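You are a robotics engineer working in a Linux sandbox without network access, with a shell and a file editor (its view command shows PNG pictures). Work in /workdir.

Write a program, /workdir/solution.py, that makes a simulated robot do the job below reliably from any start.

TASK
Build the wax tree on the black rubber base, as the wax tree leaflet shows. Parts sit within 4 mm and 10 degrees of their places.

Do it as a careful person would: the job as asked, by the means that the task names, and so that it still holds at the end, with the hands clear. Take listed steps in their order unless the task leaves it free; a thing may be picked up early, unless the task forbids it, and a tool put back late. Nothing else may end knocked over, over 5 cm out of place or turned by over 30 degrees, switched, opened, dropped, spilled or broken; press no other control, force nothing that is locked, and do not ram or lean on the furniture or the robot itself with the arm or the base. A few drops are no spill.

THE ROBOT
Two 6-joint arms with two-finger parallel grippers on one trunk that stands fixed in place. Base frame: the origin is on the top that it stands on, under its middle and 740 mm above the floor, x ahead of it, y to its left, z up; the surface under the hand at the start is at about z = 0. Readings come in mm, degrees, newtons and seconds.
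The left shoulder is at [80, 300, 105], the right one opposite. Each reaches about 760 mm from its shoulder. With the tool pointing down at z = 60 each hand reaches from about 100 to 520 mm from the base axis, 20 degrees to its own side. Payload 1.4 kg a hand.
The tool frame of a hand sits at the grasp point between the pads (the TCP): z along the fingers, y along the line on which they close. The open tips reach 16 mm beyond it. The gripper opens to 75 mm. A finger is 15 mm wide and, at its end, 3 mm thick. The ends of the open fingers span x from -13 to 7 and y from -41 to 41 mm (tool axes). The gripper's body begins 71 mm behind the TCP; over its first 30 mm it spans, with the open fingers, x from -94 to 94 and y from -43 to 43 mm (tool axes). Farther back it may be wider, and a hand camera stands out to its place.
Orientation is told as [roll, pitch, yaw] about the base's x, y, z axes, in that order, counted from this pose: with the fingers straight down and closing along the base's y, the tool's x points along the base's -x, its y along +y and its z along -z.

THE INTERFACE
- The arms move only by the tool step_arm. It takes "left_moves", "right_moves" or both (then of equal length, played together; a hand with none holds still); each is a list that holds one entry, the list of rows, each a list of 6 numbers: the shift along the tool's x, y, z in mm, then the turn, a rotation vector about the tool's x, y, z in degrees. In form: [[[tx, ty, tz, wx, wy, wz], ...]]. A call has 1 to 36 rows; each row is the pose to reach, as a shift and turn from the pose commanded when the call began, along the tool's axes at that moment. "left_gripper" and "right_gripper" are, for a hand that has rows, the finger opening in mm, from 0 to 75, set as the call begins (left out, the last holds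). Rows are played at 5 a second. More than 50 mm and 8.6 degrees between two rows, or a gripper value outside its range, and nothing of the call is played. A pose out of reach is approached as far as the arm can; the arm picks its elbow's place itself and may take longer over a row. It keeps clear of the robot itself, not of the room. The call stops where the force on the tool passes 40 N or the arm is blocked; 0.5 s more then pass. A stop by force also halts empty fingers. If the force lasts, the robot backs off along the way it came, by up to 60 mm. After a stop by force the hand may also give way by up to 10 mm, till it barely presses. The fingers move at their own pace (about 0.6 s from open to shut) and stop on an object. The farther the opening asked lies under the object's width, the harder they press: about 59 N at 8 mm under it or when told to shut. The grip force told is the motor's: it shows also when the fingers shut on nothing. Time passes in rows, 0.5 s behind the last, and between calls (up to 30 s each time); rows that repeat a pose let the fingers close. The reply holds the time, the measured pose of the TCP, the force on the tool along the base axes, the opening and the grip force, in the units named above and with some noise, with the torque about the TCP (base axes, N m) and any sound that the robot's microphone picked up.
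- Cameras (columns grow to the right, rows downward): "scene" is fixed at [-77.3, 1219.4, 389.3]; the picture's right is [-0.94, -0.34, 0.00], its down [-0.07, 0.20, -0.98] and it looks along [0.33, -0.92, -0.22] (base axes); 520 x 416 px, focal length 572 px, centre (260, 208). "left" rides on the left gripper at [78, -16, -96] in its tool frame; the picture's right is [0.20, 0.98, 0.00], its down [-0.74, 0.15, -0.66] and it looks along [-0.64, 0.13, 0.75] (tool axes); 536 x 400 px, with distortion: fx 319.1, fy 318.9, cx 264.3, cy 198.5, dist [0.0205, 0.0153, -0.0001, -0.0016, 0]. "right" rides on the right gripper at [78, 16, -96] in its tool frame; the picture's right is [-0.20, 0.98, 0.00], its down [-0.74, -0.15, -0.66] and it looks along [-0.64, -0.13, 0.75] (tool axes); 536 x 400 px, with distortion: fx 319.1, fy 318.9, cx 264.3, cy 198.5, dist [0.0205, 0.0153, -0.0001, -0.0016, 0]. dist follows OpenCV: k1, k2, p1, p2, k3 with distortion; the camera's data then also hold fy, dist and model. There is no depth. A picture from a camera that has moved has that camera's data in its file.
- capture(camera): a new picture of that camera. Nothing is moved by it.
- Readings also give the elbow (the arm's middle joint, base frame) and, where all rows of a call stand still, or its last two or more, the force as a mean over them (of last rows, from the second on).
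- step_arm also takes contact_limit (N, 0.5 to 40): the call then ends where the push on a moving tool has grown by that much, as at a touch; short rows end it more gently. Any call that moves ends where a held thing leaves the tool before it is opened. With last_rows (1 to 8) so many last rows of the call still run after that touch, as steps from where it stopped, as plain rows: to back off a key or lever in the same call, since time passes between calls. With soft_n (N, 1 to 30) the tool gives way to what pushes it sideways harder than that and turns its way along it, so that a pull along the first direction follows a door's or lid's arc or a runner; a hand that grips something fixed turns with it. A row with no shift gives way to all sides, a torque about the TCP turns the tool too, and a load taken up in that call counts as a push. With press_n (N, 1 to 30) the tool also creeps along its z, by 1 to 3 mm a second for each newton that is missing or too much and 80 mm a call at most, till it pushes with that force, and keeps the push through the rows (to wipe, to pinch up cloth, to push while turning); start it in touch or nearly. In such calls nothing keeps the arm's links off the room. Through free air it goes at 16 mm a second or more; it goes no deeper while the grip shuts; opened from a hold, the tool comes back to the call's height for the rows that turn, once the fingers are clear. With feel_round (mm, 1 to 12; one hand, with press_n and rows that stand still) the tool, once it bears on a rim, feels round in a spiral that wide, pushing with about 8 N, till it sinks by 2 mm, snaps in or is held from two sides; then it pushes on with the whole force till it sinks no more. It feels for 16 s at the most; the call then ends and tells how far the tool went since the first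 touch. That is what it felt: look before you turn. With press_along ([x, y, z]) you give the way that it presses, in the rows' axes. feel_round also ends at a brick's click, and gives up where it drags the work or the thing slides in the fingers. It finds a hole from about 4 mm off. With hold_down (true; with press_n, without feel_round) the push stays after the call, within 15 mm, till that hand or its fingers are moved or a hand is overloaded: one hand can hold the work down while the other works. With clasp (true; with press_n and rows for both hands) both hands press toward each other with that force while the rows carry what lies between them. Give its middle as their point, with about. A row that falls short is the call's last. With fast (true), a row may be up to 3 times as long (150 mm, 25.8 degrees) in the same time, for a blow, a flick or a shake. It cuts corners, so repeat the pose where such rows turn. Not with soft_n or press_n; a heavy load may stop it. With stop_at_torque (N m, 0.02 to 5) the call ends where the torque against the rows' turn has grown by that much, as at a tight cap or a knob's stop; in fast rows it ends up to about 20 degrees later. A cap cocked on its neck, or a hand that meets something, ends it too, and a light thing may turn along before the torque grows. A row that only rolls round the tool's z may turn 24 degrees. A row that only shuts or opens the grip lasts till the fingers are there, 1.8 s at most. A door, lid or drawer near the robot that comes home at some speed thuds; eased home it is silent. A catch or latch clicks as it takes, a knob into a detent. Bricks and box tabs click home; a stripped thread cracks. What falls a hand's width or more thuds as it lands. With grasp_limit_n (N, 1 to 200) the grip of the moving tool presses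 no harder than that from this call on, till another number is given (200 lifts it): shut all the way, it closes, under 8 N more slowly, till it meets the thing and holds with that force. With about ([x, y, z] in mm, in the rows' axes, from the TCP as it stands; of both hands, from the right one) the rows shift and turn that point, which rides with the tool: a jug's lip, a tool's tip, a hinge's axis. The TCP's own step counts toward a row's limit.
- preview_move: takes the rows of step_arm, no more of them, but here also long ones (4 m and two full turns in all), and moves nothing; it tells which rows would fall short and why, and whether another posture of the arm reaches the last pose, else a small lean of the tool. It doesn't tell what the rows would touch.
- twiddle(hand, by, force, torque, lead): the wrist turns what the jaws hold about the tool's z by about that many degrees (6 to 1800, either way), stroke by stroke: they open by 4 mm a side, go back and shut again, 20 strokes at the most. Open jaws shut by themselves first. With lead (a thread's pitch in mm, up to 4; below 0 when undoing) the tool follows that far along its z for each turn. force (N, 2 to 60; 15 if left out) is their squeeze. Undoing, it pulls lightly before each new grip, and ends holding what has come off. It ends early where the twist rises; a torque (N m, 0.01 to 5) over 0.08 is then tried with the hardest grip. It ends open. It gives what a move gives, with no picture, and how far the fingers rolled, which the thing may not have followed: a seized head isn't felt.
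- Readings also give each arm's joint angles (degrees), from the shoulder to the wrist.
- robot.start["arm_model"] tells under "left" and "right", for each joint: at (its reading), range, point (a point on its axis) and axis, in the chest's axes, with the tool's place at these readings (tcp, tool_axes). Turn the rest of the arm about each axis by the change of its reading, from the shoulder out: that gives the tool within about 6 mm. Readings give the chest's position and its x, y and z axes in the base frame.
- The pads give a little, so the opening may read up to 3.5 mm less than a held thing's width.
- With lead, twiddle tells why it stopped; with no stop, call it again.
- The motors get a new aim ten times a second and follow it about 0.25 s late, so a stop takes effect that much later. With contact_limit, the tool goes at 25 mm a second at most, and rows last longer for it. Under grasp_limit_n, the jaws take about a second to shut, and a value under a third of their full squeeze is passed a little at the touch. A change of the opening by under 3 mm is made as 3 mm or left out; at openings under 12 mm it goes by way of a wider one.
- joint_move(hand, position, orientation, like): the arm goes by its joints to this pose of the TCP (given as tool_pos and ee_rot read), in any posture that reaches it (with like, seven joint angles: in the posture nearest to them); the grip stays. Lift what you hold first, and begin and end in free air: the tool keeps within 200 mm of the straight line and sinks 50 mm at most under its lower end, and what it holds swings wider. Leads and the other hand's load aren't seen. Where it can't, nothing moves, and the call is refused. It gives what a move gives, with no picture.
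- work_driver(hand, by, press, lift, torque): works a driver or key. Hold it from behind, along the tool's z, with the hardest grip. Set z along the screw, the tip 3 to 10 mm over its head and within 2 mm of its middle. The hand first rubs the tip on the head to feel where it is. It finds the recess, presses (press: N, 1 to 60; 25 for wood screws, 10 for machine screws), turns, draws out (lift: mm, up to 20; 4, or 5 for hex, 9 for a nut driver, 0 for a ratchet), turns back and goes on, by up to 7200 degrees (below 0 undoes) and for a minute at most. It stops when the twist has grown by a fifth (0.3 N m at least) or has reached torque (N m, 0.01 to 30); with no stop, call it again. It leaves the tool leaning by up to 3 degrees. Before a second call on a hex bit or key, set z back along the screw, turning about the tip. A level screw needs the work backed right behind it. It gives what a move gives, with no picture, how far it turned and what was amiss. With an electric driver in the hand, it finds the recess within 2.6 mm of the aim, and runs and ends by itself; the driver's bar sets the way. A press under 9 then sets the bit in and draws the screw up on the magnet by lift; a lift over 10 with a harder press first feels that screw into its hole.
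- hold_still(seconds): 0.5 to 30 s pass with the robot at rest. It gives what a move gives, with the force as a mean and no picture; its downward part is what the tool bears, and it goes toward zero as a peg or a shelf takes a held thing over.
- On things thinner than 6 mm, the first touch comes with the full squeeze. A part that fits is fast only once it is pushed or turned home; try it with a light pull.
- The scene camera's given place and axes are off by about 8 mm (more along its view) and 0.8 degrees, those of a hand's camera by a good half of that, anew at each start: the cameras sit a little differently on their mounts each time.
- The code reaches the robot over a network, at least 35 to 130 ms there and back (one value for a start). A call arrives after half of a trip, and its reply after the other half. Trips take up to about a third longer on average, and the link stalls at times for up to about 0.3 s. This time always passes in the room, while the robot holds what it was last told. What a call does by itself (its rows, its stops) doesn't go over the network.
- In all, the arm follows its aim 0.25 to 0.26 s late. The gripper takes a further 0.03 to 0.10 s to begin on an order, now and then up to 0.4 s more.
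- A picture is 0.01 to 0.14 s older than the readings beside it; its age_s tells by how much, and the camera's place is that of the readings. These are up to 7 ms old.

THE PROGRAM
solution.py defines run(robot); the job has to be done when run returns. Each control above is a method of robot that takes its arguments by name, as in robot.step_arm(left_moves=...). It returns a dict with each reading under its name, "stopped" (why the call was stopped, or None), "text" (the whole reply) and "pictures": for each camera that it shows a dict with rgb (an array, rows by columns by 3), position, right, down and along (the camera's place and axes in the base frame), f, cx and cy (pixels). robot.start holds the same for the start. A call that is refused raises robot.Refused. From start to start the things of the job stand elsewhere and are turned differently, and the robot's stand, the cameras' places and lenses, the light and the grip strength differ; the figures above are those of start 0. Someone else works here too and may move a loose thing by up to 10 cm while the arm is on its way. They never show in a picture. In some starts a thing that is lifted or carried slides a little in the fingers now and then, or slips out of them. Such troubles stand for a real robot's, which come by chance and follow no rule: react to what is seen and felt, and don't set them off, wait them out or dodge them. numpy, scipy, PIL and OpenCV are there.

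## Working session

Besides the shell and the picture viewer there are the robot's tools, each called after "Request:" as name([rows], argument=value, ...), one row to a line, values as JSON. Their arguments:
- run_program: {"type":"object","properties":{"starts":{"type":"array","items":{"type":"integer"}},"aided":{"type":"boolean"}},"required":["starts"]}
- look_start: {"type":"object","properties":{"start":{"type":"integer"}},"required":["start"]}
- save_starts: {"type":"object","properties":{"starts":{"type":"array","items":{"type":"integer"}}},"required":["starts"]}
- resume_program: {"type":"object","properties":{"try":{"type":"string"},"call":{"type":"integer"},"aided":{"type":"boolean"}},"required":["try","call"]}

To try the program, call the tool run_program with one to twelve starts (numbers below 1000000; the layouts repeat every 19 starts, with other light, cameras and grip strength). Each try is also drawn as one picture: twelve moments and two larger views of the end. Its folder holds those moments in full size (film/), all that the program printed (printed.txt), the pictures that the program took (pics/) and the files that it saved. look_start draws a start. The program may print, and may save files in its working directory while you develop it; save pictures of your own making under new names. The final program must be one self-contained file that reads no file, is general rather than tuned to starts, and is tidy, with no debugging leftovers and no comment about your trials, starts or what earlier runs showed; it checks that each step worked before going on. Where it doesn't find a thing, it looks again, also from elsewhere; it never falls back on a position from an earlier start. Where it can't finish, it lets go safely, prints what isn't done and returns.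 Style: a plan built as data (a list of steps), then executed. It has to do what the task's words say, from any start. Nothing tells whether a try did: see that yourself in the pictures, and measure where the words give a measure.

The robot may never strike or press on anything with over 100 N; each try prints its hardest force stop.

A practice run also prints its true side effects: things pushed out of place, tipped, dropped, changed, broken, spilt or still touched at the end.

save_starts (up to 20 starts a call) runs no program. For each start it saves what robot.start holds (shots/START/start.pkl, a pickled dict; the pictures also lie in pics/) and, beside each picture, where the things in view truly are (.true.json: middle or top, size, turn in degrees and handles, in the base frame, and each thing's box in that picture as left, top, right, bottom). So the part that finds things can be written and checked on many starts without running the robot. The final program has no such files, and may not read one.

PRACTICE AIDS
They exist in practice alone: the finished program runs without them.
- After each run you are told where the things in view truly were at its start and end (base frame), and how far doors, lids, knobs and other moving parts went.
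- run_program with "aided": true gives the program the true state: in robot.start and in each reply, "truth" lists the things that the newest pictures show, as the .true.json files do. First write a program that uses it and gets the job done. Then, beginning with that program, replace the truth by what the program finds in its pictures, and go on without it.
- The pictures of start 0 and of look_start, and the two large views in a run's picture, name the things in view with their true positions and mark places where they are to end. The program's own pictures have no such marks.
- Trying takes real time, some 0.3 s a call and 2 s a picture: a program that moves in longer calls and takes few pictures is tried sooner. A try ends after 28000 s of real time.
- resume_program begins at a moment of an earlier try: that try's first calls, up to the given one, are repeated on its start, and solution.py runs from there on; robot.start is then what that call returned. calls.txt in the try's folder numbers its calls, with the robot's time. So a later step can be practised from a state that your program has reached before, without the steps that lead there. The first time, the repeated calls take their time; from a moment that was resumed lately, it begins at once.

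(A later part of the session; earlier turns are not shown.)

```bash
cd /workdir; cat src/g_world.py
```

```text
# ---------------------------------------------------------------- seeing

class Ground:
    """A map of where the table has been seen to be bare. Elsewhere there may be boards, blocks and bars."""

    CELL, CLUTTER = 4, 18
    XS, YS = np.arange(0, 680, CELL), np.arange(-520, 760, CELL)
    POINTS = grid(XS, YS, [0])

    def __init__(self):
        self.bare, self.margins = np.zeros(len(self.POINTS)), np.full(len(self.POINTS), -np.inf)

    def note(self, picture, camera, hidden):
        seen = carry(inv(camera), self.POINTS)
        pixels, far = picture.pixels(seen), norm(seen, axis=1)
        shown = picture.shows(pixels, 1) & (seen[:, 2] > 1) & (far < min(2.5 * camera[2, 3], 450))
        column, row = pixels[shown].round().astype(int).T
        grey = picture.grey[row, column]
        trust = 0.5 * (1 - hidden[row, column]) * np.where(grey, 1, (camera[2, 3] / far[shown]) ** 3)  # low views miss spots behind things
        self.bare[shown] += trust * (grey - self.bare[shown])
        bare = np.uint8(self.bare > 0.3).reshape(len(self.XS), -1)
        outside, inside = (cv2.distanceTransform(mask, cv2.DIST_L2, 5).ravel() for mask in (bare, 1 - bare))
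        self.margins = self.CELL * (outside - inside)

    def margin(self, points):
        """How far the table is bare round each point."""
        cells = ((points - self.POINTS[0]) / self.CELL).round().astype(int)
        return self.margins[np.ravel_multi_index((cells[..., 0], cells[..., 1]), (len(self.XS), len(self.YS)), 'clip')]

    def height(self, points, berths):
        """How high each point has to be to give the clutter a berth."""
        return np.interp(self.margin(points) - berths, (-8, 12), (1, 0)) * (self.CLUTTER + berths / 3)


class World:
    """The arms and the things that their cameras have found."""

    BOARD_TOP = 14
    LONE = 0.03  # where more of its outline has merged, a crescent may be just the end of a green bar
    SHOVE = [4, 4, 0.05, 0.1, 0.1, 6]  # how a thing may move on the table,
    WOBBLE = [0.3, 0.3, 0.6, 3, 3, 4]  # in its seat,
    SLIDE = [3, 0.5, 3, 3, 9, 3]  # and in the fingers, along the tool's axes

    def __init__(self, robot):
        self.robot, self.belief, self.ground, self.things = robot, Belief(), Ground(), []
        left, right = self.arms = [Arm(robot, side, self.belief) for side in FEET]
        left.mate, right.mate = right, left
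        self.losses = []  # where things have gone missing
        self.bearings = []  # directions in which the right camera has seen things that the left one found

    def oriented(self, arm):
        """Whether an arm knows its place well enough not to take a pattern for its neighbour."""
        return arm is self.arms[0] or len(self.bearings) > 2

    def loose(self, name):
        """The things of a name that lie on their own and were seen there from two places."""
        return [thing for thing in self.things if thing.name == name and not thing.parent and thing.proven]

    def borne(self, thing):
        return [other for other in self.things if thing in other.stack()[1:]]

    def load(self, arm):
        return [thing for thing in self.things if arm.held in thing.stack()]

    @staticmethod
    def slide(thing, sigmas):
        """The covariance for a held thing that shifts and turns between the pads, along the tool's axes."""
        effect = adjoint(inv(thing.pose) @ shift(PINCH))
        return effect @ variance(sigmas) @ effect.T

    def jolt(self, thing):
        """The covariance for how a thing may have moved on its own, if it is not where it was."""
        if isinstance(thing.parent, Tool):
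            return self.slide(thing, self.SLIDE)
        if thing.parent:
            return variance(self.WOBBLE)
        steady = not thing.kind.foot and not slanted(thing.pose)
        return level_variance(thing.pose, self.SHOVE) + (not steady) * variance(self.WOBBLE)

    def forget(self, thing):
        for each in [each for each in self.things if thing in each.stack()]:
            self.losses += [each.middle()] * each.proven
            self.things.remove(each)
            self.belief.remove(each)

    def solids(self, arm):
        """The solids of the hands, and of each thing that may be in view, in the frame of an arm's camera."""
        back = inv(arm.camera.place())

        def in_view(solid):
            middle = carry(solid.pose, solid.shape.middle)
            return (np.abs(middle[:2]) < middle[2] * arm.lens.centre / arm.lens.focal + 1.3 * solid.shape.radius).all()

        hands = [solid._replace(pose=back @ solid.pose) for each in self.arms for solid in each.solids()]
        things = {thing: Solid(thing.kind.colour, thing.kind.shape, back @ thing.place()) for thing in self.things}
        return list(filter(in_view, hands)), {thing: solid for thing, solid in things.items() if in_view(solid)}

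    def capture(self, arm):
        return Picture(self.robot.capture(camera=arm.side)['pictures'][arm.side])

    def learn(self, rates, fit, floor):
        """The measurement that a fit amounts to, where it is no better than a floor; and how surprising it is."""
        strength, axes = np.linalg.eigh(fit.information)
        axes, strength = axes[:, strength > 1e-3].T, strength[strength > 1e-3]
        sensitivity, surprise = axes @ rates, axes @ fit.pull / strength
        noise = np.diag(1 / strength) + axes @ floor @ axes.T
        oddness = surprise @ np.linalg.solve(sensitivity @ self.belief.spread @ sensitivity.T + noise, surprise)
        return (sensitivity, surprise, noise), oddness

    def find_fingers(self, picture, arm):
        """Finds how a camera sits on its hand from the outline of the fingers."""
        pieces = [shape.points[piece] + side * arm.opening / 2 * Y for side, shape in FINGERS.items() for piece in shape.pieces]
        pose, rates = arm.tool.seen_from(arm.camera)
        roots = Solid('black', Shape([grid((-90, 5), (-80, 80), (-42, -100))]), pose)
        fit = picture.fit(Solid('black', Shape(pieces), pose), rates @ self.belief.spread @ rates.T, [roots], True)
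        if fit and fit.share > 0.72:
            self.belief.measure(*self.learn(rates, fit, variance([0.3] * 3 + [0.25] * 3))[0])
            arm.finger_fits += 1

    def look(self, arm, explore=False, steady=()):
        """Takes a picture and brings the belief up to date; the steady things have just been seen by the other camera.
        Tells for the things that it could judge whether they are there."""
        picture = self.capture(arm)
        if arm.finger_fits < 3 and arm.opening > 70:
            self.find_fingers(picture, arm)
        eye, oriented = arm.camera.place()[:3, 3], self.oriented(arm)
        ranges = {thing: norm(thing.middle() - eye) for thing in self.solids(arm)[1] if oriented or not thing.kind.foot}
        near = sorted((thing for thing in ranges if ranges[thing] < 450), key=ranges.get)[:None if explore else 16]
        near.sort(key=lambda thing: (not thing.proven, len(thing.misses), ranges[thing] / thing.kind.shape.radius ** 0.5))
        verdicts = {}
        for thing in near:
            movable = list(itertools.takewhile(lambda each: each not in steady and not verdicts.get(each), thing.stack()))
            verdict = self.track(picture, arm, thing, movable, any(verdicts.values()))
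            if verdict is not None:
                verdicts[thing] = verdict
                self.judge(thing, verdict, eye)
            if verdict and not oriented:
                thing.note(self.bearings, eye)
        for older, thing in itertools.combinations(list(self.things), 2):
            double = thing.kind.colour == older.kind.colour and not thing.proven and not older.misses
            if double and norm(thing.middle() - older.middle()) < 0.7 * older.kind.shape.radius:
                self.forget(thing)
        if oriented:
            self.ground.note(picture, arm.camera.place(), self.known(picture, arm))
        if oriented and explore:
            self.discover(picture, arm)
            self.follow_base(picture, arm)
        return verdicts

    def known(self, picture, arm, but=None):
        """The pixels that the hands and the known things cover, but for the things of one name."""
        hands, things = self.solids(arm)
        return grown(picture.paint(hands + [solid for thing, solid in things.items() if not thing.misses and thing.name != but]), 2)

    def judge(self, thing, seen, eye):
        """Notes whether a thing was seen. One that is missed from several sides is gone, unless what bears it has moved."""
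        if seen:
            thing.misses.clear()
            thing.note(thing.sights, eye)
        elif not any(below.misses for below in thing.stack()[1:]):
            thing.note(thing.misses, eye)
            if len(thing.misses) > thing.proven + bool(thing.parent) and not self.borne(thing) and not isinstance(thing.parent, Tool):
                self.forget(thing)

    def follow_base(self, picture, arm):
        """If the base has turned up elsewhere, moves the tree there."""
        bases = self.loose('base')
        if len(bases) < 2 or not bases[0].misses:
            return
        old, new = bases[0], bases[-1]
        new.pose = shift(new.pose[:3, 3] - old.pose[:3, 3]) @ old.pose
        for thing in sorted(self.borne(old), key=lambda thing: len(thing.stack())):
            thing.sights, thing.misses = [], []
            thing.loosen(self.jolt(thing) if thing.kind.foot else variance([0, 0, 0, 0, 0, 4]))
            if thing.parent is old:
                thing.parent = new
            elif not thing.kind.foot:
                self.turn_tier(picture, arm, thing)
        self.forget(old)

    def turn_tier(self, picture, arm, wheel):
        """Turns a wheel with its patterns till their colours agree with a picture."""
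        tier = [wheel] + [thing for thing in self.things if thing.parent is wheel and thing.kind.foot]

        def agreement(yaw):
            pose = inv(arm.camera.place()) @ wheel.place() @ turn(yaw * Z) @ inv(wheel.place())
            solids = [Solid(thing.kind.colour, thing.kind.shape, pose @ thing.place()) for thing in tier]
            return sum(cv2.mean(picture.likeness[solid.colour], picture.paint([solid]))[0] for solid in solids) - abs(yaw) / 3000

        wheel.pose = wheel.pose @ turn(max(range(-180, 180, 4), key=agreement) * Z)

    def hiding(self, arm, thing):
        """The solids that may hide some of a thing."""
        hands, things = self.solids(arm)
        solids = hands + [solid for other, solid in things.items() if other is not thing]
        place = thing.place()
        if thing.kind.foot and place[2, 3] < self.BOARD_TOP and not fallen(place):
            solids.append(Solid('wood', BOARD, inv(arm.camera.place()) @ shift(place[:3, 3] * [1, 1, 0])))
        return solids

    def track(self, picture, arm, thing, movable, anchored):
        """Fits a thing that may have moved with some of its stack. Gives whether it is there, or None if the picture
        cannot tell. Unless the picture is anchored by other things, the arm may be off as well."""
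        kind = thing.kind
        pose, rates = thing.seen_from(arm.camera)
        solid, others = Solid(kind.colour, kind.shape, pose), self.hiding(arm, thing)
        watched = thing is arm.mate.held  # the camera that rides with it misjudges its distance alike each time
        doubt = watched * shift_variance(0.006 * arm.mate.camera.seen_from(thing)[0][:3, 3])
        spread, sight = rates @ self.belief.spread @ rates.T + doubt, inv(pose)[:3, 3]
        scale = picture.focal[0] / norm(sight)
        fit = picture.fit(solid, spread, others, search=scale * (np.diag(spread) @ [1, 1, 1, 0.3, 0.3, 0]) ** 0.5 > 3)
        if fit is None or fit.count < max(0.45 * scale * kind.shape.radius, 14) and not watched:
            return None
        plain = fit.count > 1.2 * scale * kind.shape.radius and scale > 0.9
        jolts = {each: self.jolt(each) for each in movable} or ({thing: 30 * doubt} if watched and plain else {})
        if fit.share < 0.8:
            wide = 3 * spread + sum(rates[:, each.rows] @ jolt @ rates[:, each.rows].T for each, jolt in jolts.items())
            second = picture.fit(solid, wide, others, search=True)
            if second and second.share > max(0.5 + fit.share / 2, 0.78) and second.count > (0.5 if watched else 0.7) * fit.count:
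                fit = second
            elif fit.share < 0.62 and plain and movable and self.respin(picture, thing, solid, wide, others):
                return self.track(picture, arm, thing, [], anchored)
        if fit.share < (0.62 if thing.proven else 0.75):
            low = fallen(thing.place()) and thing.middle()[2] < self.BOARD_TOP  # a board may hide it
            return False if plain and fit.share + fit.merged + low * fit.wooden < 0.5 else None
        if fit.merged > self.LONE and not thing.parent and (thing.misses or not thing.checked):
            return None
        floor = variance([0.05, 0.05, 0.05, 0.25, 0.25, 0.4 if kind.period else 1000]) + shift_variance(0.002 * sight)
        thing.loosen(doubt)
        for boldness in 0.3, 1, 4:
            measurement, oddness = self.learn(rates, fit, floor)
            if oddness < 25:
                break
            if anchored and not jolts:
                return None
            for each, jolt in jolts.items():
                each.loosen(boldness * jolt)
            if not anchored:
                arm.tool.doubt()
            if not thing.proven:
                thing.sights.clear()
        self.belief.measure(*measurement)
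        return True

    def respin(self, picture, thing, solid, spread, others):
        """Tries whether a part on the tree has spun in its seat, and if so turns it."""
        stride = thing.kind.period // 6 * isinstance(thing.parent, Thing)
        spin = variance([0, 0, 0, 3, 3, stride / 2])
        fits = [picture.fit(solid._replace(pose=solid.pose @ turn(k * stride * Z)), spread + spin, others, search=True)
                for k in range(-2, 4) if stride]
        best = max((fit for fit in fits if fit and fit.share > 0.85 and fit.count > 20), key=lambda fit: fit.count * fit.share ** 4, default=None)
        if best:
            thing.pose = thing.pose @ turn(six_of(inv(solid.pose) @ best.pose)[3:])
            thing.loosen(spin + self.jolt(thing))
        return bool(best)

    def discover(self, picture, arm):
        """Tries to explain each patch of colour that no known thing accounts for. Wax may lie in front of the base."""
        for_black, for_wax = 1 - self.known(picture, arm), 1 - self.known(picture, arm, but='base')
        for colour, mask in picture.masks.items():
            free = for_black if colour == 'black' else for_wax
            mask = cv2.morphologyEx(mask, cv2.MORPH_CLOSE, np.ones((9, 9))) if colour == 'black' else mask
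            patches = cv2.morphologyEx(mask.astype(np.uint8) * free, cv2.MORPH_OPEN, np.ones((9, 9) if colour == 'black' else (1, 1)))
            boxes = cv2.connectedComponentsWithStats(patches)[2][1:]
            for box in sorted(boxes[boxes[:, 4] > 70].tolist(), key=lambda box: -box[4])[:8]:
                for score, name, pose in self.guesses(picture, arm, colour, (mask - 0.5) * free, box)[:2]:
                    if score > 0.5 and self.admit(picture, arm, name, pose, slanted(pose)):
                        break

    def resting_poses(self, kind):
        """The ways in which a kind stands or lies, or leans on something after a fall, each at many headings."""
        yield [shift(kind.foot * Z) @ turn(yaw * Z) for yaw in range(0, kind.period % 360 or 1, 12)]
        leaning = itertools.product((60, 90, 120) if kind.foot else (20, 60, 90, 120), range(0, kind.period or 1, 45))
        for tilt, roll in {*kind.lying, *(leaning if self.losses and kind.lying else ())}:
            pose = turn(tilt * X) @ turn(roll * Z)
            pose[2, 3] = -carry(pose, kind.shape.points)[:, 2].min()
            yield [turn(yaw * Z) @ pose for yaw in range(0, 360, 15)]

    def guesses(self, picture, arm, colour, evidence, box):
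        """For each way of resting, the pose that best explains a patch, as (score, name, pose). The likeliest comes first;
        as long as nothing has been lost, things are likely to stand."""
        camera, found = arm.camera.place(), []

        def put(pose, shape, pixel):
            middle, ray = carry(pose, shape.middle), camera[:3, :3] @ picture.ray(pixel)
            reach = np.clip((middle[2] - camera[2, 3]) / min(ray[2], -0.01), 60, 480)
            return shift((camera[:3, 3] + reach * ray - middle) * [1, 1, 0]) @ pose

        def slid(pose, shape):
            solid = Solid(colour, shape, inv(camera) @ pose)
            score, move = picture.match(solid, evidence, box)
            return score, put(pose, shape, picture.pixels(carry(solid.pose, shape.middle)) + move)

        centre = np.array(box[:2]) + np.array(box[2:4]) / 2
        if -430 * unit(camera[:3, :3] @ picture.ray(centre))[2] < camera[2, 3] - 30:
            return found
        for name, kind in KINDS.items():
            for poses in self.resting_poses(kind) if kind.colour == colour else ():
                score, pose = max((slid(put(pose, kind.shape, centre), kind.shape) for pose in poses), key=lambda pair: pair[0])
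                if score > 0.3:
                    score, pose = slid(pose, kind.shape)
                    found.append((score - 0.05 * slanted(pose), name, pose))
        return sorted(found, key=lambda guess: 0.2 * slanted(guess[2]) * (not self.losses) - guess[0])

    def admit(self, picture, arm, name, pose, rough):
        """Adds a thing if its outline fits near a guessed pose. After a rough guess, it starts over from that fit."""
        kind, camera = KINDS[name], arm.camera.place()
        resting = [9, 14, 14] if slanted(pose) else [0.15, 0.3, 0.3]
        thing = Thing(self.belief, name, pose, level_variance(pose, [4, 4, *resting, 10]))
        self.things.append(thing)
        seen, rates = thing.seen_from(arm.camera)
        sight, others = inv(seen)[:3, 3], self.hiding(arm, thing)
        sight = sight / (pose[2, :3] @ sight)
        height = pose[2, :3] @ (rates @ self.belief.spread @ rates.T)[:3, :3] @ pose[2, :3]
        spread = level_variance(pose, [2, 2, 0.1, resting[1] + 1, resting[2] + 1, 10]) + height * shift_variance(sight)
        fit = picture.fit(Solid(kind.colour, kind.shape, seen), spread, others, search=True)
        size = picture.focal[0] * kind.shape.radius / norm(pose[:3, 3] - camera[:3, 3])
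        sure = fit and fit.share > 0.9 and not slanted(pose)  # an upright pattern shows little outline from above
        fewest = max(0.6 * size, 14) if sure else 1.1 * size
        if fit is None or rough or fit.share < 0.75 or fit.count < fewest or fit.merged > self.LONE:
            self.forget(thing)
            return bool(fit and rough) and self.admit(picture, arm, name, camera @ fit.pose, False)
        thing.loosen(level_variance(pose, [60, 60, 0, 0, 0, 20]))
        angle = 5 if slanted(pose) else 1
        floor = variance([0.3, 0.3, 0.3, angle, angle, 1 + angle if kind.period else 1000]) + shift_variance(2 * sight)
        self.belief.measure(*self.learn(rates, fit, floor)[0])
        thing.note(thing.sights, camera[:3, 3])
        return True
```

```bash
cd /workdir; cat src/i_skills.py
```

```text
# ---------------------------------------------------------------- picking and putting

Transfer = namedtuple('Transfer', 'cost arm thing grasp width seat', defaults=[None] * 5)
NO_TRANSFER = Transfer(np.inf)
Offset = namedtuple('Offset', 'beside height tilt twist')


def cheapest(transfers):
    return min(transfers, key=lambda transfer: transfer.cost, default=NO_TRANSFER)


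class Seat(namedtuple('Seat', 'parent pose play datum tenant', defaults=[180, None, None])):
    """Where a part belongs: a pose on another thing or on the table, and the twist that it may have there.
    With a datum, the pose counts as if the parent were in line with that thing. A tenant has to be moved out first."""

    @property
    def fineness(self):
        """The twist to aim for."""
        return 0.3 + self.play / 6

    def place(self):
        below = self.parent.place() if self.parent else np.eye(4)
        twist = Seat(None, below).offset(self.datum).twist if self.datum else 0
        return below @ turn(twist * Z) @ self.pose

    def turns(self, thing):
        """The seats in which a thing looks as it does in this one; if it sits there already, the nearest alone."""
        seats = [self._replace(pose=self.pose @ turn(yaw * Z)) for yaw in range(0, 360, thing.kind.period or 20)]
        if self.parent and thing.parent is self.parent:
            return [min(seats, key=lambda seat: norm(seat.pose - thing.pose))]
        return seats

    def offset(self, thing):
        pose = inv(self.place()) @ thing.place()
        return Offset(norm(pose[:2, 3]), pose[2, 3], lean(pose), wrap(heading(pose[:3, 0]), thing.kind.period or 1))

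    def midway(self, thing):
        """The place between a thing in this seat and where it should be."""
        return thing.place() @ motion(six_of(inv(thing.place()) @ self.turns(thing)[0].place()) / 2)

    def distance(self, thing):
        return norm(np.multiply(self.offset(thing), [1, 1, 0.1, 0.1]))

    def has_home(self, thing):
        """Whether a thing is all the way in, however it is twisted."""
        beside, height, tilt, _ = self.offset(thing)
        return max(beside, abs(height)) < 2.5 and tilt < 18

    def skews(self, thing):
        """Whether a thing is twisted by more than the play, of which it has less if it leans as well."""
        _, _, tilt, twist = self.offset(thing)
        return abs(twist) > self.play - min(tilt / 7, 1.1) ** 2

    def holds(self, thing):
        """Whether a thing sits within the 4 mm and 10 degrees that are asked for."""
        beside, height, tilt, twist = self.offset(thing)
        return np.hypot(beside, height) < 4 and max(tilt, abs(twist)) < 10


class Fitter(Pilot):
    """Takes parts and sets them into their seats."""

    AWKWARD = 90  # a transfer that costs more may be better made by way of the table
    WIDE, NARROW = 24, 12  # how much wider than a part the fingers open
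    PLOUGH, TIPS = 8, 15.3  # their opening when they push a part, and how far they reach beyond the tool's centre
    SQUEEZE, TOUCH = 30, 4  # N
    CREEP = [0.2, 0.05, 0.2, 0.4, 1, 0.4]  # how a part may shift between the pads as it is pulled or pushed

    def hold_costs(self, arm, poses, opening, balls):
        """How awkward it is to work in each pose; infinite where it can't be done."""
        joints = arm.solve(poses)
        costs, left = np.full(poses.shape[:-2], np.inf), leeway(joints)
        can = left > 4
        if can.any():
            clear, corners = self.clearance(arm, joints[can], opening, balls, False), self.corners(arm, joints[can], opening, False)
            berths = np.minimum(5 - hand_wire(opening)[:, 2] / 3, 12)  # the tips are guided more finely than the rest
            scrape = (self.ground.height(corners, berths) - corners[..., 2]).max(1)
            body, elbow = carry(poses[can], HAND.points)[..., 2].min(1), joints[can][:, 2]
            wants = np.maximum([9 - clear, 4.5 - clear, scrape, scrape - 5, 40 - body, 25 - self.room(corners), 80 - elbow], 0)
            cost = (30 / left[can] + [1 / 3, 10, 1 / 3, 4, 1 / 60, 1 / 15, 1 / 150] @ wants ** 2
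                    + 3 * (norm(poses[can][:, :3, 3] - arm.stand[:3, 3], axis=1) / 400) ** 4)
            costs[can] = np.where((clear > 1) & (body > 2), cost, np.inf)
        return costs

    def gape(self, thing, width):
        return width + (self.NARROW if thing.parent or fallen(thing.pose) else self.WIDE)

    @staticmethod
    def grips(kind, place):
        """For each way to grip a part at a place: the width, the tool's poses, and how awkward each of them is.
        With the camera tilted far up, the part hides its own lower end."""
        for grip in kind.grips:
            headings = grip.headings or heading(place[2]) + np.arange(0, 360, 180 if fallen(place) else 10)
            yaws, tilts = grid(headings, range(-120, 121) if fallen(place) else range(-60, 76, 5)).T
            costs = grip.cost + np.minimum(((tilts - 22) / 14) ** 2, 25) + 2 * np.clip(-15 - tilts, 0, 25)
            yield grip.width, place @ grasp_pose(grip.height, yaws, tilts), costs

    @staticmethod
    def grabs(kind, place):
        """Like `grips`, for taking a fallen part from above at any angle, which is good enough to shift it."""
        points, choices = carry(place, kind.shape.wire(2)), grid((0, 180), (-40, -30, -15, 0, 15, 30, 40))
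        for slant, aside in grid(range(-75, 91, 15), (-5, 0, 5)):
            frame = shift(carry(place, kind.grips[0].height * Z)) @ turn((heading(place[:3, 2]) + slant) * Z) @ shift(aside * X)
            along, across, _ = carry(inv(frame), points).T
            low, high = np.percentile(across[np.abs(along) < 6], [0, 100])
            poses = frame @ shift((low + high) / 2 * Y) @ grasp_pose(0, *choices.T)
            yield high - low, poses, abs(slant) / 8 + 2 * abs(aside) + (choices[:, 1] / 20) ** 2

    def transfers(self, thing, place, seats, grips=None):
        """For each seat the easiest way to get a thing into it from a place with one grasp; the tips keep off the ground."""
        best, balls, heights = [NO_TRANSFER] * len(seats), self.obstacles([thing]), carry(place, thing.kind.shape.points)[:, 2]
        for arm, (width, poses, costs) in itertools.product(self.arms, grips or self.grips(thing.kind, place)):
            gape = self.gape(thing, width)
            tips = carry(poses, grid((-7, 7), (-gape / 2, gape / 2), [self.TIPS]))[..., 2].min(1)
            rise = np.maximum(heights.min() + min(0.13 * np.ptp(heights), 3) - tips, 0)
            grasps = inv(place) @ shift(np.outer(rise, Z)) @ poses
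            costs = np.where(np.abs(poses[:, 2, 1]) < 0.2, costs + rise + self.hold_costs(arm, place @ grasps, gape, balls), np.inf)
            for tried in thing.tries if norm((place - thing.place())[:3, 3]) < 3 else ():
                alike = np.einsum('nij,ij->nj', grasps[:, :3, 1:3], tried[:3, 1:3]) ** 8
                costs += alike[:, 0] * (8 * alike[:, 1] + 30 * fallen(place))
            can = np.isfinite(costs)
            if can.any():
                best = [cheapest([rival, self.delivery(arm, thing, grasps[can], costs[can], width, seat)])
                        for rival, seat in zip(best, seats)]
        return best

    def delivery(self, arm, thing, grasps, costs, width, seat):
        """The best of some grasps for working at a seat."""
        turns, balls = seat.turns(thing), self.obstacles([thing, seat.tenant] + self.borne(thing))
        poses = np.array([turned.place() for turned in turns])[:, None] @ grasps
        costs = costs + self.hold_costs(arm, poses, width + self.NARROW, balls) + 40 * bool(seat.tenant)
        way, grasp = np.unravel_index(costs.argmin(), costs.shape)
        return Transfer(costs.min(), arm, thing, grasps[grasp], width, turns[way])

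    def space(self, points, balls):
        """How much free table there is round each point."""
        from_balls = (cdist(points, balls[:, :3]) - balls[:, 3]).min(1)
        return np.min([self.ground.margin(points), self.room(points[:, None]) - 40, from_balls], axis=0)

    def rests(self, thing, pose):
        """Seats on free spots of the table that have a thing as in a pose, but at all headings."""
        balls, shape = self.obstacles([thing] + self.borne(thing)), thing.kind.shape
        pose = shift(-np.r_[carry(pose, shape.middle)[:2], carry(pose, shape.points)[:, 2].min()]) @ pose
        points, seats = Ground.POINTS, []
        space = self.space(points, balls) - shape.radius
        merits = np.minimum(space, 60) - np.abs(points[:, 0] - 320) / 8 - norm(points - thing.middle(), axis=1) / 20
        for _ in range(6):
            if space.max() > 8:
                spot = points[space > 8][merits[space > 8].argmax()]
                seats += [Seat(None, shift(spot) @ turn(yaw * Z) @ pose) for yaw in range(0, 360, 30)]
                space[norm(points - spot, axis=1) < 100] = 0
        return seats

    def relay(self, thing, seats):
        """The transfer to the place on the table from which a thing is best brought to one of its seats."""
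        kind, place = thing.kind, thing.place()

        def sequel(pose):
            if kind.foot:  # a pattern ends up on its face
                pose = shift([*pose[:2, 3], 3]) @ turn((heading(pose[:3, 2]) + 90) * Z) @ turn(90 * X)
            return min(cheapest(self.transfers(thing, pose, seats)).cost, 300) + 100 * bool(kind.foot and not fallen(place))

        firsts = self.transfers(thing, place, self.rests(thing, place), fallen(place) and self.grabs(kind, place))
        return cheapest(first._replace(cost=first.cost + sequel(first.seat.pose)) for first in firsts if first.cost < np.inf)

    def servo(self, arm, look, goal, point, tolerance, patience=30):
        """Nudges an arm till `look()` shows it in the posture `goal()`. The tolerance widens as the tries go by."""
        least = np.inf
        for tries in range(patience):
            look()
            rates = arm.strictness(point, tolerance)
            error = norm(rates @ (goal() - arm.joints))
            least = min(least, error)
            if least > 3 + 40 / (1 + tries) and tries > 3:
                break
            if error < 1.3 + 1.5 * tries / patience or not arm.mend(goal(), rates):
                return
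        raise Astray(f'the {arm.side} hand does not come to rest at its goal')

    def confirm(self, arms, *things):
        """Looks with some arms, makes sure that their pictures do not speak against some things, and gives all that they show."""
        judged, seen = [], []
        for arm in arms:
            verdicts = self.look(arm, steady=seen)
            judged += verdicts
            seen += filter(verdicts.get, verdicts)
        for thing in things:
            if thing not in seen and (thing in judged or thing not in self.things):
                raise Trouble(f'the {thing.name} is not where it should be')
        return seen

    def eye(self, arms, target, *things):
        """Like `confirm`, but the target, or some of the stack that it belongs to, has to be seen."""
        if not any(seen.stack()[-1] is target.stack()[-1] for seen in self.confirm(arms, target, *things)):
            self.judge(target.stack()[-1], False, arms[0].camera.place()[:3, 3])
            raise Trouble(f'the {target.name} is not in sight')

    def shake(self, thing):
        """Allows for what a touch may have done to a thing and to all below it."""
        for each in thing.stack():
            each.loosen(self.jolt(each) * (0.05 if each.parent else 0.005))

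    def approach(self, arm, thing, grasp, width):
        """Brings the open fingers down round a thing. A fallen one may be out of sight behind a board."""
        def goal(height):
            return raised(arm.solve(thing.place() @ grasp), height)

        thing.tries.append(grasp)
        self.travel(arm, goal(65), self.gape(thing, width))
        for look, height in (self.confirm, 32), (self.confirm if fallen(thing.place()) else self.eye, 3):
            look([arm], thing)
            arm.glide(goal(height), pace=0.6)

    def seize(self, arm, thing, grasp, width):
        """Shuts the fingers on the thing between them; on the tree it does so gently. A fallen thing is tried even
        if something keeps the hand from the very spot, and it may swing round between the pads."""
        askew = fallen(thing.place())
        with suppress(Astray if askew else ()):
            self.servo(arm, lambda: self.confirm([arm], thing), lambda: arm.solve(thing.place() @ grasp), PINCH,
                       [0.4, 0.4, 1.5, 0.8, 0.8, 2] if thing.parent else [0.9, 0.9, 1.5, 2, 2, 3], 6 if askew else 30)
        arm.grip(0, grasp_limit_n=self.TOUCH if thing.parent else self.SQUEEZE)
        self.shake(thing)
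        if not (2 if askew else width - 4) < arm.opening < width + 4:
            arm.grip(self.gape(thing, width))
            if askew:
                self.judge(thing, False, arm.camera.place()[:3, 3])
            raise Trouble(f'the fingers did not close on the {thing.name}')
        thing.attach(arm.tool)
        arm.held, arm.deliveries = thing, 0
        thing.loosen(self.slide(thing, [1.5, 1.5, 1, 10, 5, 10] if askew else [0.4, 1.2, 0.4, 2, 1.5, 3]))
        self.confirm([arm], thing)

    def stem_is_free(self, arm):
        """Whether the lower end of the held pattern shows."""
        picture, colour = self.capture(arm), arm.held.kind.colour
        end = picture.paint([Solid(colour, Shape([stem(5)]), arm.held.seen_from(arm.camera)[0])])
        return cv2.mean(picture.likeness[colour], end)[0] > 0.2

    def pick(self, arm, thing, grasp, width):
        """Takes a thing up. A slanted stem would jam in its hole, and one that brings its board along is put back."""
        home, plugged = Seat(thing.parent, thing.pose), thing.kind.foot and not fallen(thing.pose)
        self.approach(arm, thing, grasp, width)
        self.seize(arm, thing, grasp, width)
        if home.parent:
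            arm.grip(0, grasp_limit_n=self.SQUEEZE)
        place, pivot = thing.place(), thing.kind.depth / 2 * Z
        if plugged and slanted(place):
            upright = shift(carry(place, pivot)) @ turn(heading(place[:3, 0]) * Z) @ shift(-pivot)
            arm.glide(raised(arm.solve(upright @ inv(thing.pose)), 1), pace=0.4, straight=True)
        below = arm.joints
        arm.lift(55)
        thing.loosen(self.slide(thing, self.CREEP))
        self.confirm([arm], thing)
        if plugged and arm.opening > 2 and not self.stem_is_free(arm):
            arm.glide(below, pace=0.3, straight=True)
            self.release(arm, home)
            raise Trouble(f'the {thing.name} sticks in its hole')

    def move(self, arm, thing, grasp, width, seat):
        self.pick(arm, thing, grasp, width)
        self.deliver(arm, [seat])

    def strokes(self, thing):
        """The ways to push a fallen thing toward free table with the fingertips, as (cost, arm, first pose, last pose)."""
        balls, points = self.obstacles([thing]), carry(thing.pose, thing.kind.shape.wire(2))
        centre = carry(thing.pose, thing.kind.grips[0].height * Z) * (1 - Z)
        angles = grid(range(-40, 41, 10), (-20, 0, 20), range(0, 360, 20))
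        hands = turn(angles * Z) @ turn(angles * (1 - Z)) @ FINGERS_DOWN @ shift(-self.TIPS * Z)
        tips = carry(hands, grid((-7, 7), (-7, 7), [self.TIPS]))[..., 2].min(1)
        hands = shift(np.outer(max(points[:, 2].min(), 0) + 0.5 - tips, Z)) @ hands
        for frame in shift(centre) @ turn(np.outer(range(0, 360, 15), Z)):
            along, across, _ = carry(inv(frame), points).T
            spots = carry(frame, np.outer([along[np.abs(across) < 8].min() - 10, 20, 40, 60], X))
            space = self.space(spots[1:], balls)
            for arm in self.arms if space[-1] > 8 else ():
                poses = shift(spots)[:, None] @ hands
                costs = self.hold_costs(arm, poses, self.PLOUGH, balls).max(0) + tips ** 2 / 2
                best = costs.argmin()
                yield costs[best] + (np.maximum(8 - space, 0) ** 2).sum() - min(space[-1], 40), arm, poses[0, best], poses[-1, best]

    def sweep(self, thing):
        """Pushes a fallen thing out of a tight spot, where it has to be found anew. Tells whether there was a way."""
        cost, arm, *poses = min(self.strokes(thing), key=lambda stroke: stroke[0], default=(np.inf, None))
        if cost > 2 * self.AWKWARD:
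            return False
        self.travel(arm, raised(arm.solve(poses[0]), 50), self.PLOUGH)
        for pose in poses:
            self.look(arm)
            arm.glide(arm.solve(pose), pace=0.3, straight=True)
        arm.lift(55)
        if thing in self.things:
            self.forget(thing)
        return True

    def straighten(self, arm, thing, grasp, width, seat):
        """Turns a part in its seat till it is in line, unless a close look shows that it is."""
        self.approach(arm, thing, inv(thing.place()) @ seat.midway(thing) @ grasp if thing.kind.foot else grasp, width)
        self.confirm([arm], thing)
        if seat.skews(thing):
            (self.square if thing.kind.foot else self.turn_back)(arm, thing, grasp, width, seat)
        self.leave([arm], thing)

    def square(self, arm, thing, grasp, width, seat):
        """Lets the pads bring a pattern into line without gripping it."""
        self.servo(arm, lambda: self.look(arm), lambda: arm.solve(seat.place() @ grasp), PINCH, [0.6, 0.6, 1.5, 1.5, 1.5, 1.5])
        for opening in width + 4, width, width + 4, self.gape(thing, width):
            arm.grip(opening, grasp_limit_n=self.TOUCH)
        thing.pose = seat.pose
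        thing.loosen(2 * self.jolt(thing))

    def turn_back(self, arm, thing, grasp, width, seat):
        self.seize(arm, thing, grasp, width)
        place = shift(Z / 2) @ seat.place()
        with suppress(Trouble):
            self.servo(arm, lambda: self.look(arm), lambda: arm.solve(place @ inv(thing.pose)), thing.pose[:3, 3],
                       [0.5, 0.5, 1, 0.6, 0.6, seat.fineness])
        self.release(arm, seat)

    def deliver(self, arm, seats):
        """Brings the held thing to the easiest of some seats. If this grasp is no good for that, it goes on the table."""
        thing = arm.held

        def best(choices):
            return cheapest(self.delivery(arm, thing, inv(thing.pose)[None], 0, arm.opening, seat) for seat in choices)

        arm.deliveries += 1 + len(thing.misses)
        transfer = best(seats if arm.deliveries < 4 else [])
        for pose in [np.eye(4)] * (not thing.kind.foot) + [thing.place(), FINGERS_DOWN @ thing.pose]:
            if transfer.cost > self.AWKWARD and arm.deliveries > 1:
                transfer = cheapest([transfer, best(self.rests(thing, pose))])
        if transfer.cost == np.inf:
            raise Trouble(f'the {thing.name} sits badly in the hand')
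        if transfer.seat.parent:
            self.put(arm, transfer.seat)
        else:
            self.lay(arm, transfer.seat)

    def release(self, arm, seat):
        """Lets go in two stages, so that the part sinks into its seat between the pads."""
        thing = arm.held
        for opening in arm.opening + np.array([3.3, self.NARROW]):
            arm.grip(opening)
        arm.held = None
        thing.attach(seat.parent)
        thing.pose = shift((seat.pose - thing.pose)[2, 3] * Z) @ thing.pose
        thing.loosen(variance([0.3, 0.3, 2, 3, 3, 3] if seat.parent else [1.5, 1.5, 1.5, 3, 3, 3]))

    def leave(self, arms, thing):
        """Takes the first arm's open hand off a part on the tree, and sees how the part sits."""
        self.shake(thing.parent)
        self.confirm(arms)
        arms[0].lift(50)
        self.shake(thing)
        for below in thing.stack()[1:-1]:
            below.come_to_rest()
        self.eye(arms, thing.parent, thing)

    def lose(self, arm, seats):
        """Gives up the thing that has left a hand. If it was over a seat, it is looked for there first."""
        thing, arm.held = arm.held, None
        for seat in sorted(seats, key=lambda seat: seat.distance(thing))[:1]:
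            if seat.offset(thing).beside < 5:
                thing.attach(seat.parent)
                thing.pose, thing.misses = seat.pose, [Z]
                return
        self.forget(thing)

    def lay(self, arm, seat):
        """Lays the held thing down on the table."""
        self.travel(arm, raised(arm.solve(seat.pose @ inv(arm.held.pose)), 45))
        self.look(arm)
        arm.glide(raised(arm.solve(seat.pose @ inv(arm.held.pose)), 2), pace=0.4, straight=True)
        arm.held.tries.clear()
        self.release(arm, seat)
        arm.lift(55)
        self.look(arm)

    def put(self, arm, seat):
        """Lines the held part up over its seat, lowers it well into it, and lets go. The tree is loose and bears no push."""
        thing, depth = arm.held, arm.held.kind.depth

        def tip():
            return thing.pose[:3, 3]

        def entry():
            return arm.solve(seat.place() @ shift((depth - 1) * Z) @ inv(thing.pose))

        def gap():
            """How far over the rim the part is lined up; the longer the arm's lever, the more its nudges stray."""
            return max(arm.rates(tip())[2, 1] ** 2 / 12, 3)

        def hover(extra=0):
            return entry() + SHOULDER * (1 + gap() + extra) / arm.rates(tip())[2, 1]

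        def height():
            return seat.offset(thing).height

        def look():
            self.eye(eyes, seat.parent, thing)

        def feel():
            thing.loosen(self.slide(thing, self.CREEP))
            self.shake(seat.parent)
            look()

        def enter():
            self.servo(arm, look, hover, tip(), [0.25, 0.25, gap() / 2, 1.3, 1.3, seat.fineness])
            above, level = arm.joints, seat.place()
            for _ in range(3):
                arm.sink(tip(), height() - depth + 4.2)
                feel()
                beside = seat.offset(thing).beside
                tipped = lean(inv(level) @ seat.place()) * bool(thing.kind.foot)  # a stem on a cup's rim tips the wheel
                if height() < depth - max(1.5 + 2 * tipped, 2.5) and beside < 2.5:
                    return True
                if beside > (0.9 if height() > depth - 1.2 else 2.5) or tipped > 0.9:
                    break
            arm.nudge((above - arm.joints) * SHOULDER)
            feel()
            return False

        self.travel(arm, raised(entry(), 45))
        self.confirm([arm], thing, seat.parent)
        eyes = [arm] + self.watch(arm, carry(seat.place(), (depth + 5) * Z), entry())
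        look()
        arm.glide(hover(gap()), pace=0.6, straight=True)
        if not any(enter() for _ in range(4)):
            raise Trouble(f'the {thing.name} does not find its seat')
        for force in [] if thing.kind.foot else [0, 2, 6]:
            if height() < 3.5:
                break
            way = arm.rates(tip())[:3, 1]
            if not force and (height() - 2) * norm(way[:2]) < -way[2]:
                arm.sink(tip(), height() - 2)
            else:
                arm.press(raised(arm.joints, 1 - height()), tip(), force)
            feel()
        self.release(arm, seat)
        self.leave(eyes, thing)
```

```bash
cd /workdir; cat src/j_plan.py; cat dev/fresh.py; cat dev/resume.py; cat dev/job.txt
```

```text
# ---------------------------------------------------------------- the job

Step = namedtuple('Step', 'title part count level seats play')
Step.__doc__ = """Sets some parts of one kind. The seats are poses on the part of the trunk at that level, where the base is
at 0. A part that is twisted by more than the play gets straightened."""

CUPS = [spoke @ shift([0, CUP_CIRCLE, 3.4]) for spoke in SPOKES]
PLAN = [
    Step('set the sprue button into the base', 'button', 1, 0, [shift(8.1 * Z)], 60),
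    Step('set the first wheel on the button', 'wheel', 1, 1, [shift(30 * Z) @ turn(yaw * Z) for yaw in range(0, 72, 6)], 8),
    Step('set the rings into the first wheel', 'ring', 5, 2, CUPS, 7),
    Step('set the second wheel on the first', 'wheel', 1, 2, [shift(46 * Z)], 4),
    Step('set the crescents into the second wheel', 'crescent', 5, 3, CUPS, 7),
    Step('set the third wheel on the second', 'wheel', 1, 3, [shift(46 * Z)], 4),
    Step('set the drops into the third wheel', 'drop', 5, 4, CUPS, 7),
    Step('set the star on top', 'star', 1, 4, [shift(46 * Z) @ spoke for spoke in SPOKES], 7),
]


class Builder(Fitter):
    """Works through a plan, and sets right what goes wrong on the way."""

    SPARE_TRIES, TOUCH_UPS, SWEEPS, DEAD_ENDS = 25, 2, 4, 3

    def __init__(self, robot, plan):
        super().__init__(robot)
        self.plan, self.reopened = plan, set()
        self.touch_ups, self.sweeps, self.dead_ends = Counter(), Counter(), Counter()

    def trunk(self):
        """The base and the parts that are stacked on its axis, from below."""
        bases = sorted(self.loose('base'), key=lambda base: (len(self.borne(base)), len(base.sights)))[-1:]
        parts = [thing for base in bases for thing in self.borne(base) if not thing.kind.foot]
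        return bases + sorted(parts, key=lambda thing: len(thing.stack()))

    def seats(self, step):
        """A step's seats. All along the trunk they are in line with the first wheel."""
        trunk = self.trunk()
        return [Seat(parent, pose, step.play, trunk[2] if step.count == 1 and step.level > 2 else None)
                for parent in trunk[step.level:][:1] for pose in step.seats]

    def cover(self, step):
        """The parts of the trunk that lie over a step's parts."""
        return self.trunk()[step.level + 1 + (step.count == 1):]

    def sitting(self, step):
        """The parts that a step has set so far, with their seats."""
        seats = self.seats(step)
        return {thing: min(seats, key=lambda seat: seat.distance(thing))
                for thing in self.things if seats and thing.parent is seats[0].parent and thing.name == step.part}

    def free(self, step):
        taken = self.sitting(step).values()
        return [seat for seat in self.seats(step) if len(taken) < step.count and not any(seat.pose is each.pose for each in taken)]

    def holds(self, step):
        return sum(seat.holds(thing) for thing, seat in self.sitting(step).items()) == step.count

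    def askew(self, step):
        """The parts of a step that are worth setting right, with their seats. One that is out of bounds gets twice the tries,
        and is worth taking a single part off the tree again."""
        cover = self.cover(step)
        if cover and (self.borne(cover[0]) or step.title in self.reopened or self.holds(step)):
            return {}
        return {thing: seat for thing, seat in self.sitting(step).items()
                if self.touch_ups[thing] < self.TOUCH_UPS * (seat.skews(thing) if seat.has_home(thing) and seat.holds(thing) else 2)}

    def supply(self, step):
        """The parts off the tree that may serve in a step. A wheel that bears patterns belongs to their tier."""
        patterns = [each.part for each in self.plan if each.level == step.level + 1]
        things = [thing for thing in self.things if thing.name == step.part and thing.proven and not thing.stack()[1:]]
        return ([thing for thing in things if any(each.name in patterns for each in self.borne(thing))]
                or [thing for thing in things if not self.borne(thing)])

    def missing(self, steps):
        """What has yet to be found for some steps."""
        wanted = Counter(['base'] + [step.part for step in steps for _ in range(step.count)])
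        return wanted - Counter(thing.name for thing in self.things if thing.proven and (thing.parent or not thing.misses))

    def outlook(self, step, seat):
        """How awkward the patterns of the later steps will be if this step's part goes into a seat."""
        cost = 0
        for later in self.plan:
            if later.count > 1 and self.loose(later.part):
                parts = sorted(self.loose(later.part), key=lambda thing: thing.pose[0, 3])
                thing, tier = parts[len(parts) // 2], seat.pose @ shift(46 * (later.level - step.level - 1) * Z)
                transfers = self.transfers(thing, thing.pose, [Seat(seat.parent, tier @ pose) for pose in later.seats])
                cost += sum(min(transfer.cost, 60) ** 2 / 30 for transfer in transfers)
        return cost

    def rescue(self, step, thing):
        """The next transfer for a part that is hard to bring. It may go by way of the table, or another may make room for it."""
        sitting, free = self.sitting(step), self.free(step)
        moves = {tenant: cheapest(self.transfers(tenant, tenant.place(), free)) for tenant in sitting}
        seats = free + [seat._replace(tenant=tenant) for tenant, seat in sitting.items() if moves[tenant].cost < self.AWKWARD]
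        best = cheapest(self.transfers(thing, thing.place(), seats) + [self.relay(thing, seats)])
        return moves.get(best.seat and best.seat.tenant, best)

    def choose(self, step):
        """The next transfer: the easiest where there is a choice, and the hardest first where all have to be made.
        If there seem to be too many patterns, those count that were seen the most."""
        things = sorted(self.supply(step), key=lambda thing: -len(thing.sights))[:len(self.free(step)) if step.count > 1 else None]
        best = cheapest(self.rescue(step, thing) for thing in things if thing.kind.foot and fallen(thing.pose))
        if best.cost < np.inf:
            return best
        table = [self.transfers(thing, thing.place(), self.free(step)) for thing in things]
        by_seat, by_thing = ([best for best in map(cheapest, rows) if best.cost < self.AWKWARD] for rows in (zip(*table), table))
        if not by_seat:
            return cheapest(self.rescue(step, thing) for thing in things)
        if step.count > 1:
            return max(by_seat + by_thing, key=lambda transfer: transfer.cost)
        return min(by_seat, key=lambda transfer: transfer.cost + (len(by_seat) > 1 and self.outlook(step, transfer.seat)))

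    def places_for(self, thing, steps):
        return [seat for step in steps if thing in self.supply(step) and not self.cover(step) for seat in self.free(step)]

    def removal(self):
        """The transfer that takes the top of the trunk down to the table."""
        top = self.trunk()[-1]
        return cheapest(self.transfers(top, top.place(), self.rests(top, np.eye(4))))

    def cramped(self, step, thing):
        """Whether a part has fallen into a tight spot, from which it is hard to take."""
        return (fallen(thing.pose) and self.space(thing.middle()[None], self.obstacles([thing]))[0] < 25
                and self.rescue(step, thing).cost > self.AWKWARD)

    def bring(self, step):
        """Brings one of a step's parts; what covers its seats has to come off first, and one in a tight spot has to come out."""
        transfer = NO_TRANSFER
        if self.supply(step) and self.cover(step):
            transfer = self.removal()
        elif self.supply(step) and self.free(step):
            if self.sweeps[step.title] < self.SWEEPS and any(self.sweep(thing) for thing in self.supply(step) if self.cramped(step, thing)):
                self.sweeps[step.title] += 1
                return
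            transfer = self.choose(step)
        if transfer.cost == np.inf:
            self.dead_ends[step.title] += 1
            raise Trouble(f'no way is seen to {step.title}')
        self.move(*transfer[1:])

    def touch_up(self, step):
        """Makes a move to set one of a step's parts right, if that is called for and can be done. Tells whether it did."""
        for thing, seat in self.askew(step).items():
            if self.cover(step):
                self.reopened.add(step.title)
                transfer = self.removal()
                if transfer.cost < self.AWKWARD:
                    self.move(*transfer[1:])
                return True
            home, place, grips = seat.has_home(thing), thing.place(), None
            if home and thing.kind.foot:
                place = seat.midway(thing)
                grips = [next(self.grips(thing.kind, place))]
            transfer, = self.transfers(thing, place, [seat], grips)
            if transfer.cost < (self.AWKWARD if home and seat.holds(thing) else np.inf):
                self.touch_ups[thing] += 1
                (self.straighten if home else self.move)(*transfer[1:])
                return True
        return False

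    def advance(self, steps):
        """Makes the next move that some steps need. Tells whether they need none."""
        due = [step for step in steps if len(self.sitting(step)) < step.count][:1]
        for arm in self.arms:
            if arm.held:
                self.deliver(arm, self.places_for(arm.held, due))
                return False
        for step in steps:
            if step in due:
                self.bring(step)
                return False
            if self.touch_up(step):
                return False
        return True

    def recover(self):
        """Gets the hands clear after a mishap, feels whether they still hold anything, and looks for what is gone."""
        for arm in self.arms:
            if arm.held:
                arm.grip(0)
                arm.held.loosen(self.jolt(arm.held))
                if arm.opening < 2:
                    self.lose(arm, self.places_for(arm.held, self.plan))
            balls = self.obstacles(self.load(arm))
            if self.clearance(arm, arm.joints[None], arm.opening, balls)[0] < 15 or arm.tool.place()[2, 3] < 70:
                arm.lift(45)
            arm.settle()
            self.look(arm, explore=True)
        self.survey(lambda: not self.missing(self.plan), self.MOST_VIEWS // 5)

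    def persist(self, action, tries):
        """Repeats an action till it succeeds, and recovers from its troubles. Tells whether it did."""
        for _ in range(tries):
            try:
                if action():
                    return True
            except (Trouble, self.robot.Refused) as trouble:
                print(f'Trying again: {trouble}.')
                with suppress(Trouble, self.robot.Refused):
                    self.recover()
        return False

    def take_stock(self):
        self.survey(lambda: self.loose('leaflet') and not self.missing(self.plan))
        return not self.missing(self.plan)

    def do(self, steps):
        """Does the last of some steps, and sees to it that the earlier ones still hold."""
        def attempt():
            hopeful = [step for step in steps if self.dead_ends[step.title] < self.DEAD_ENDS]
            self.survey(lambda: not self.missing(hopeful), self.MOST_VIEWS // (3 if any(map(self.supply, hopeful)) else 1))
            if not self.missing(self.plan):
                self.losses.clear()
            return self.advance(hopeful)

        return self.persist(attempt, steps[-1].count + self.SPARE_TRIES)

    def withdraw(self):
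        """Puts down what a hand still holds, and folds the arms."""
        for arm in self.arms:
            if arm.held:
                self.deliver(arm, [])
            self.travel(arm, TUCKED)
        return True

    def build(self):
        """Gives the steps that are not done."""
        for arm in self.arms:
            arm.settle()
            self.look(arm, explore=True)
        self.persist(self.take_stock, 3)
        for count in range(1, len(self.plan) + 1):
            if not self.do(self.plan[:count]):
                break
        self.persist(self.withdraw, 4)
        return [step for step in self.plan if not self.holds(step)]


def run(robot):
    undone = Builder(robot, PLAN).build()
    for step in undone:
        print(f'Not done: {step.title}.')
    if not undone:
        print('The wax tree stands as the leaflet shows it.')
import random
exec(open('/workdir/dev/drops.py').read(),globals())
seed=int(abs(sum(R.start['pictures']['scene']['position'])*100))
picks=random.Random(seed).sample(range(0,20),4)
print('DROPS',picks)
with_drops(R,picks,seed)
wax.run(R)
import os,glob
st=os.getcwd().split('start')[-1] if 'start' in os.getcwd() else None
print('CWD',os.getcwd())
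J=eval(open('/workdir/dev/job.txt').read())
key=min(J,key=lambda j:abs(float([l for l in open(f'/workdir/runs/{j[0]}/calls.txt') if l.startswith(f'{j[1]} ')][0].split()[1])-R.start['time_s']))
W,_=load(f'/workdir/runs/{key[0]}/ck_{key[1]}.pkl',R)
step=W.plan[key[2]-1];n0=len(W.sitting(step));oadv=Builder.advance
def adv(s,steps):
    if len(s.sitting(step))>=n0+key[3] and not any(a.held for a in s.arms): tree(s);raise SystemError('enough')
    return oadv(s,steps)
Builder.advance=adv
go(W,key[2],key[2])
[('051_start101',885,7,1),('051_start108',334,3,3),('051_start98',1015,7,1),('051_start99',369,3,1),('051_start107',1033,7,1),('051_start109',854,7,1)]
```

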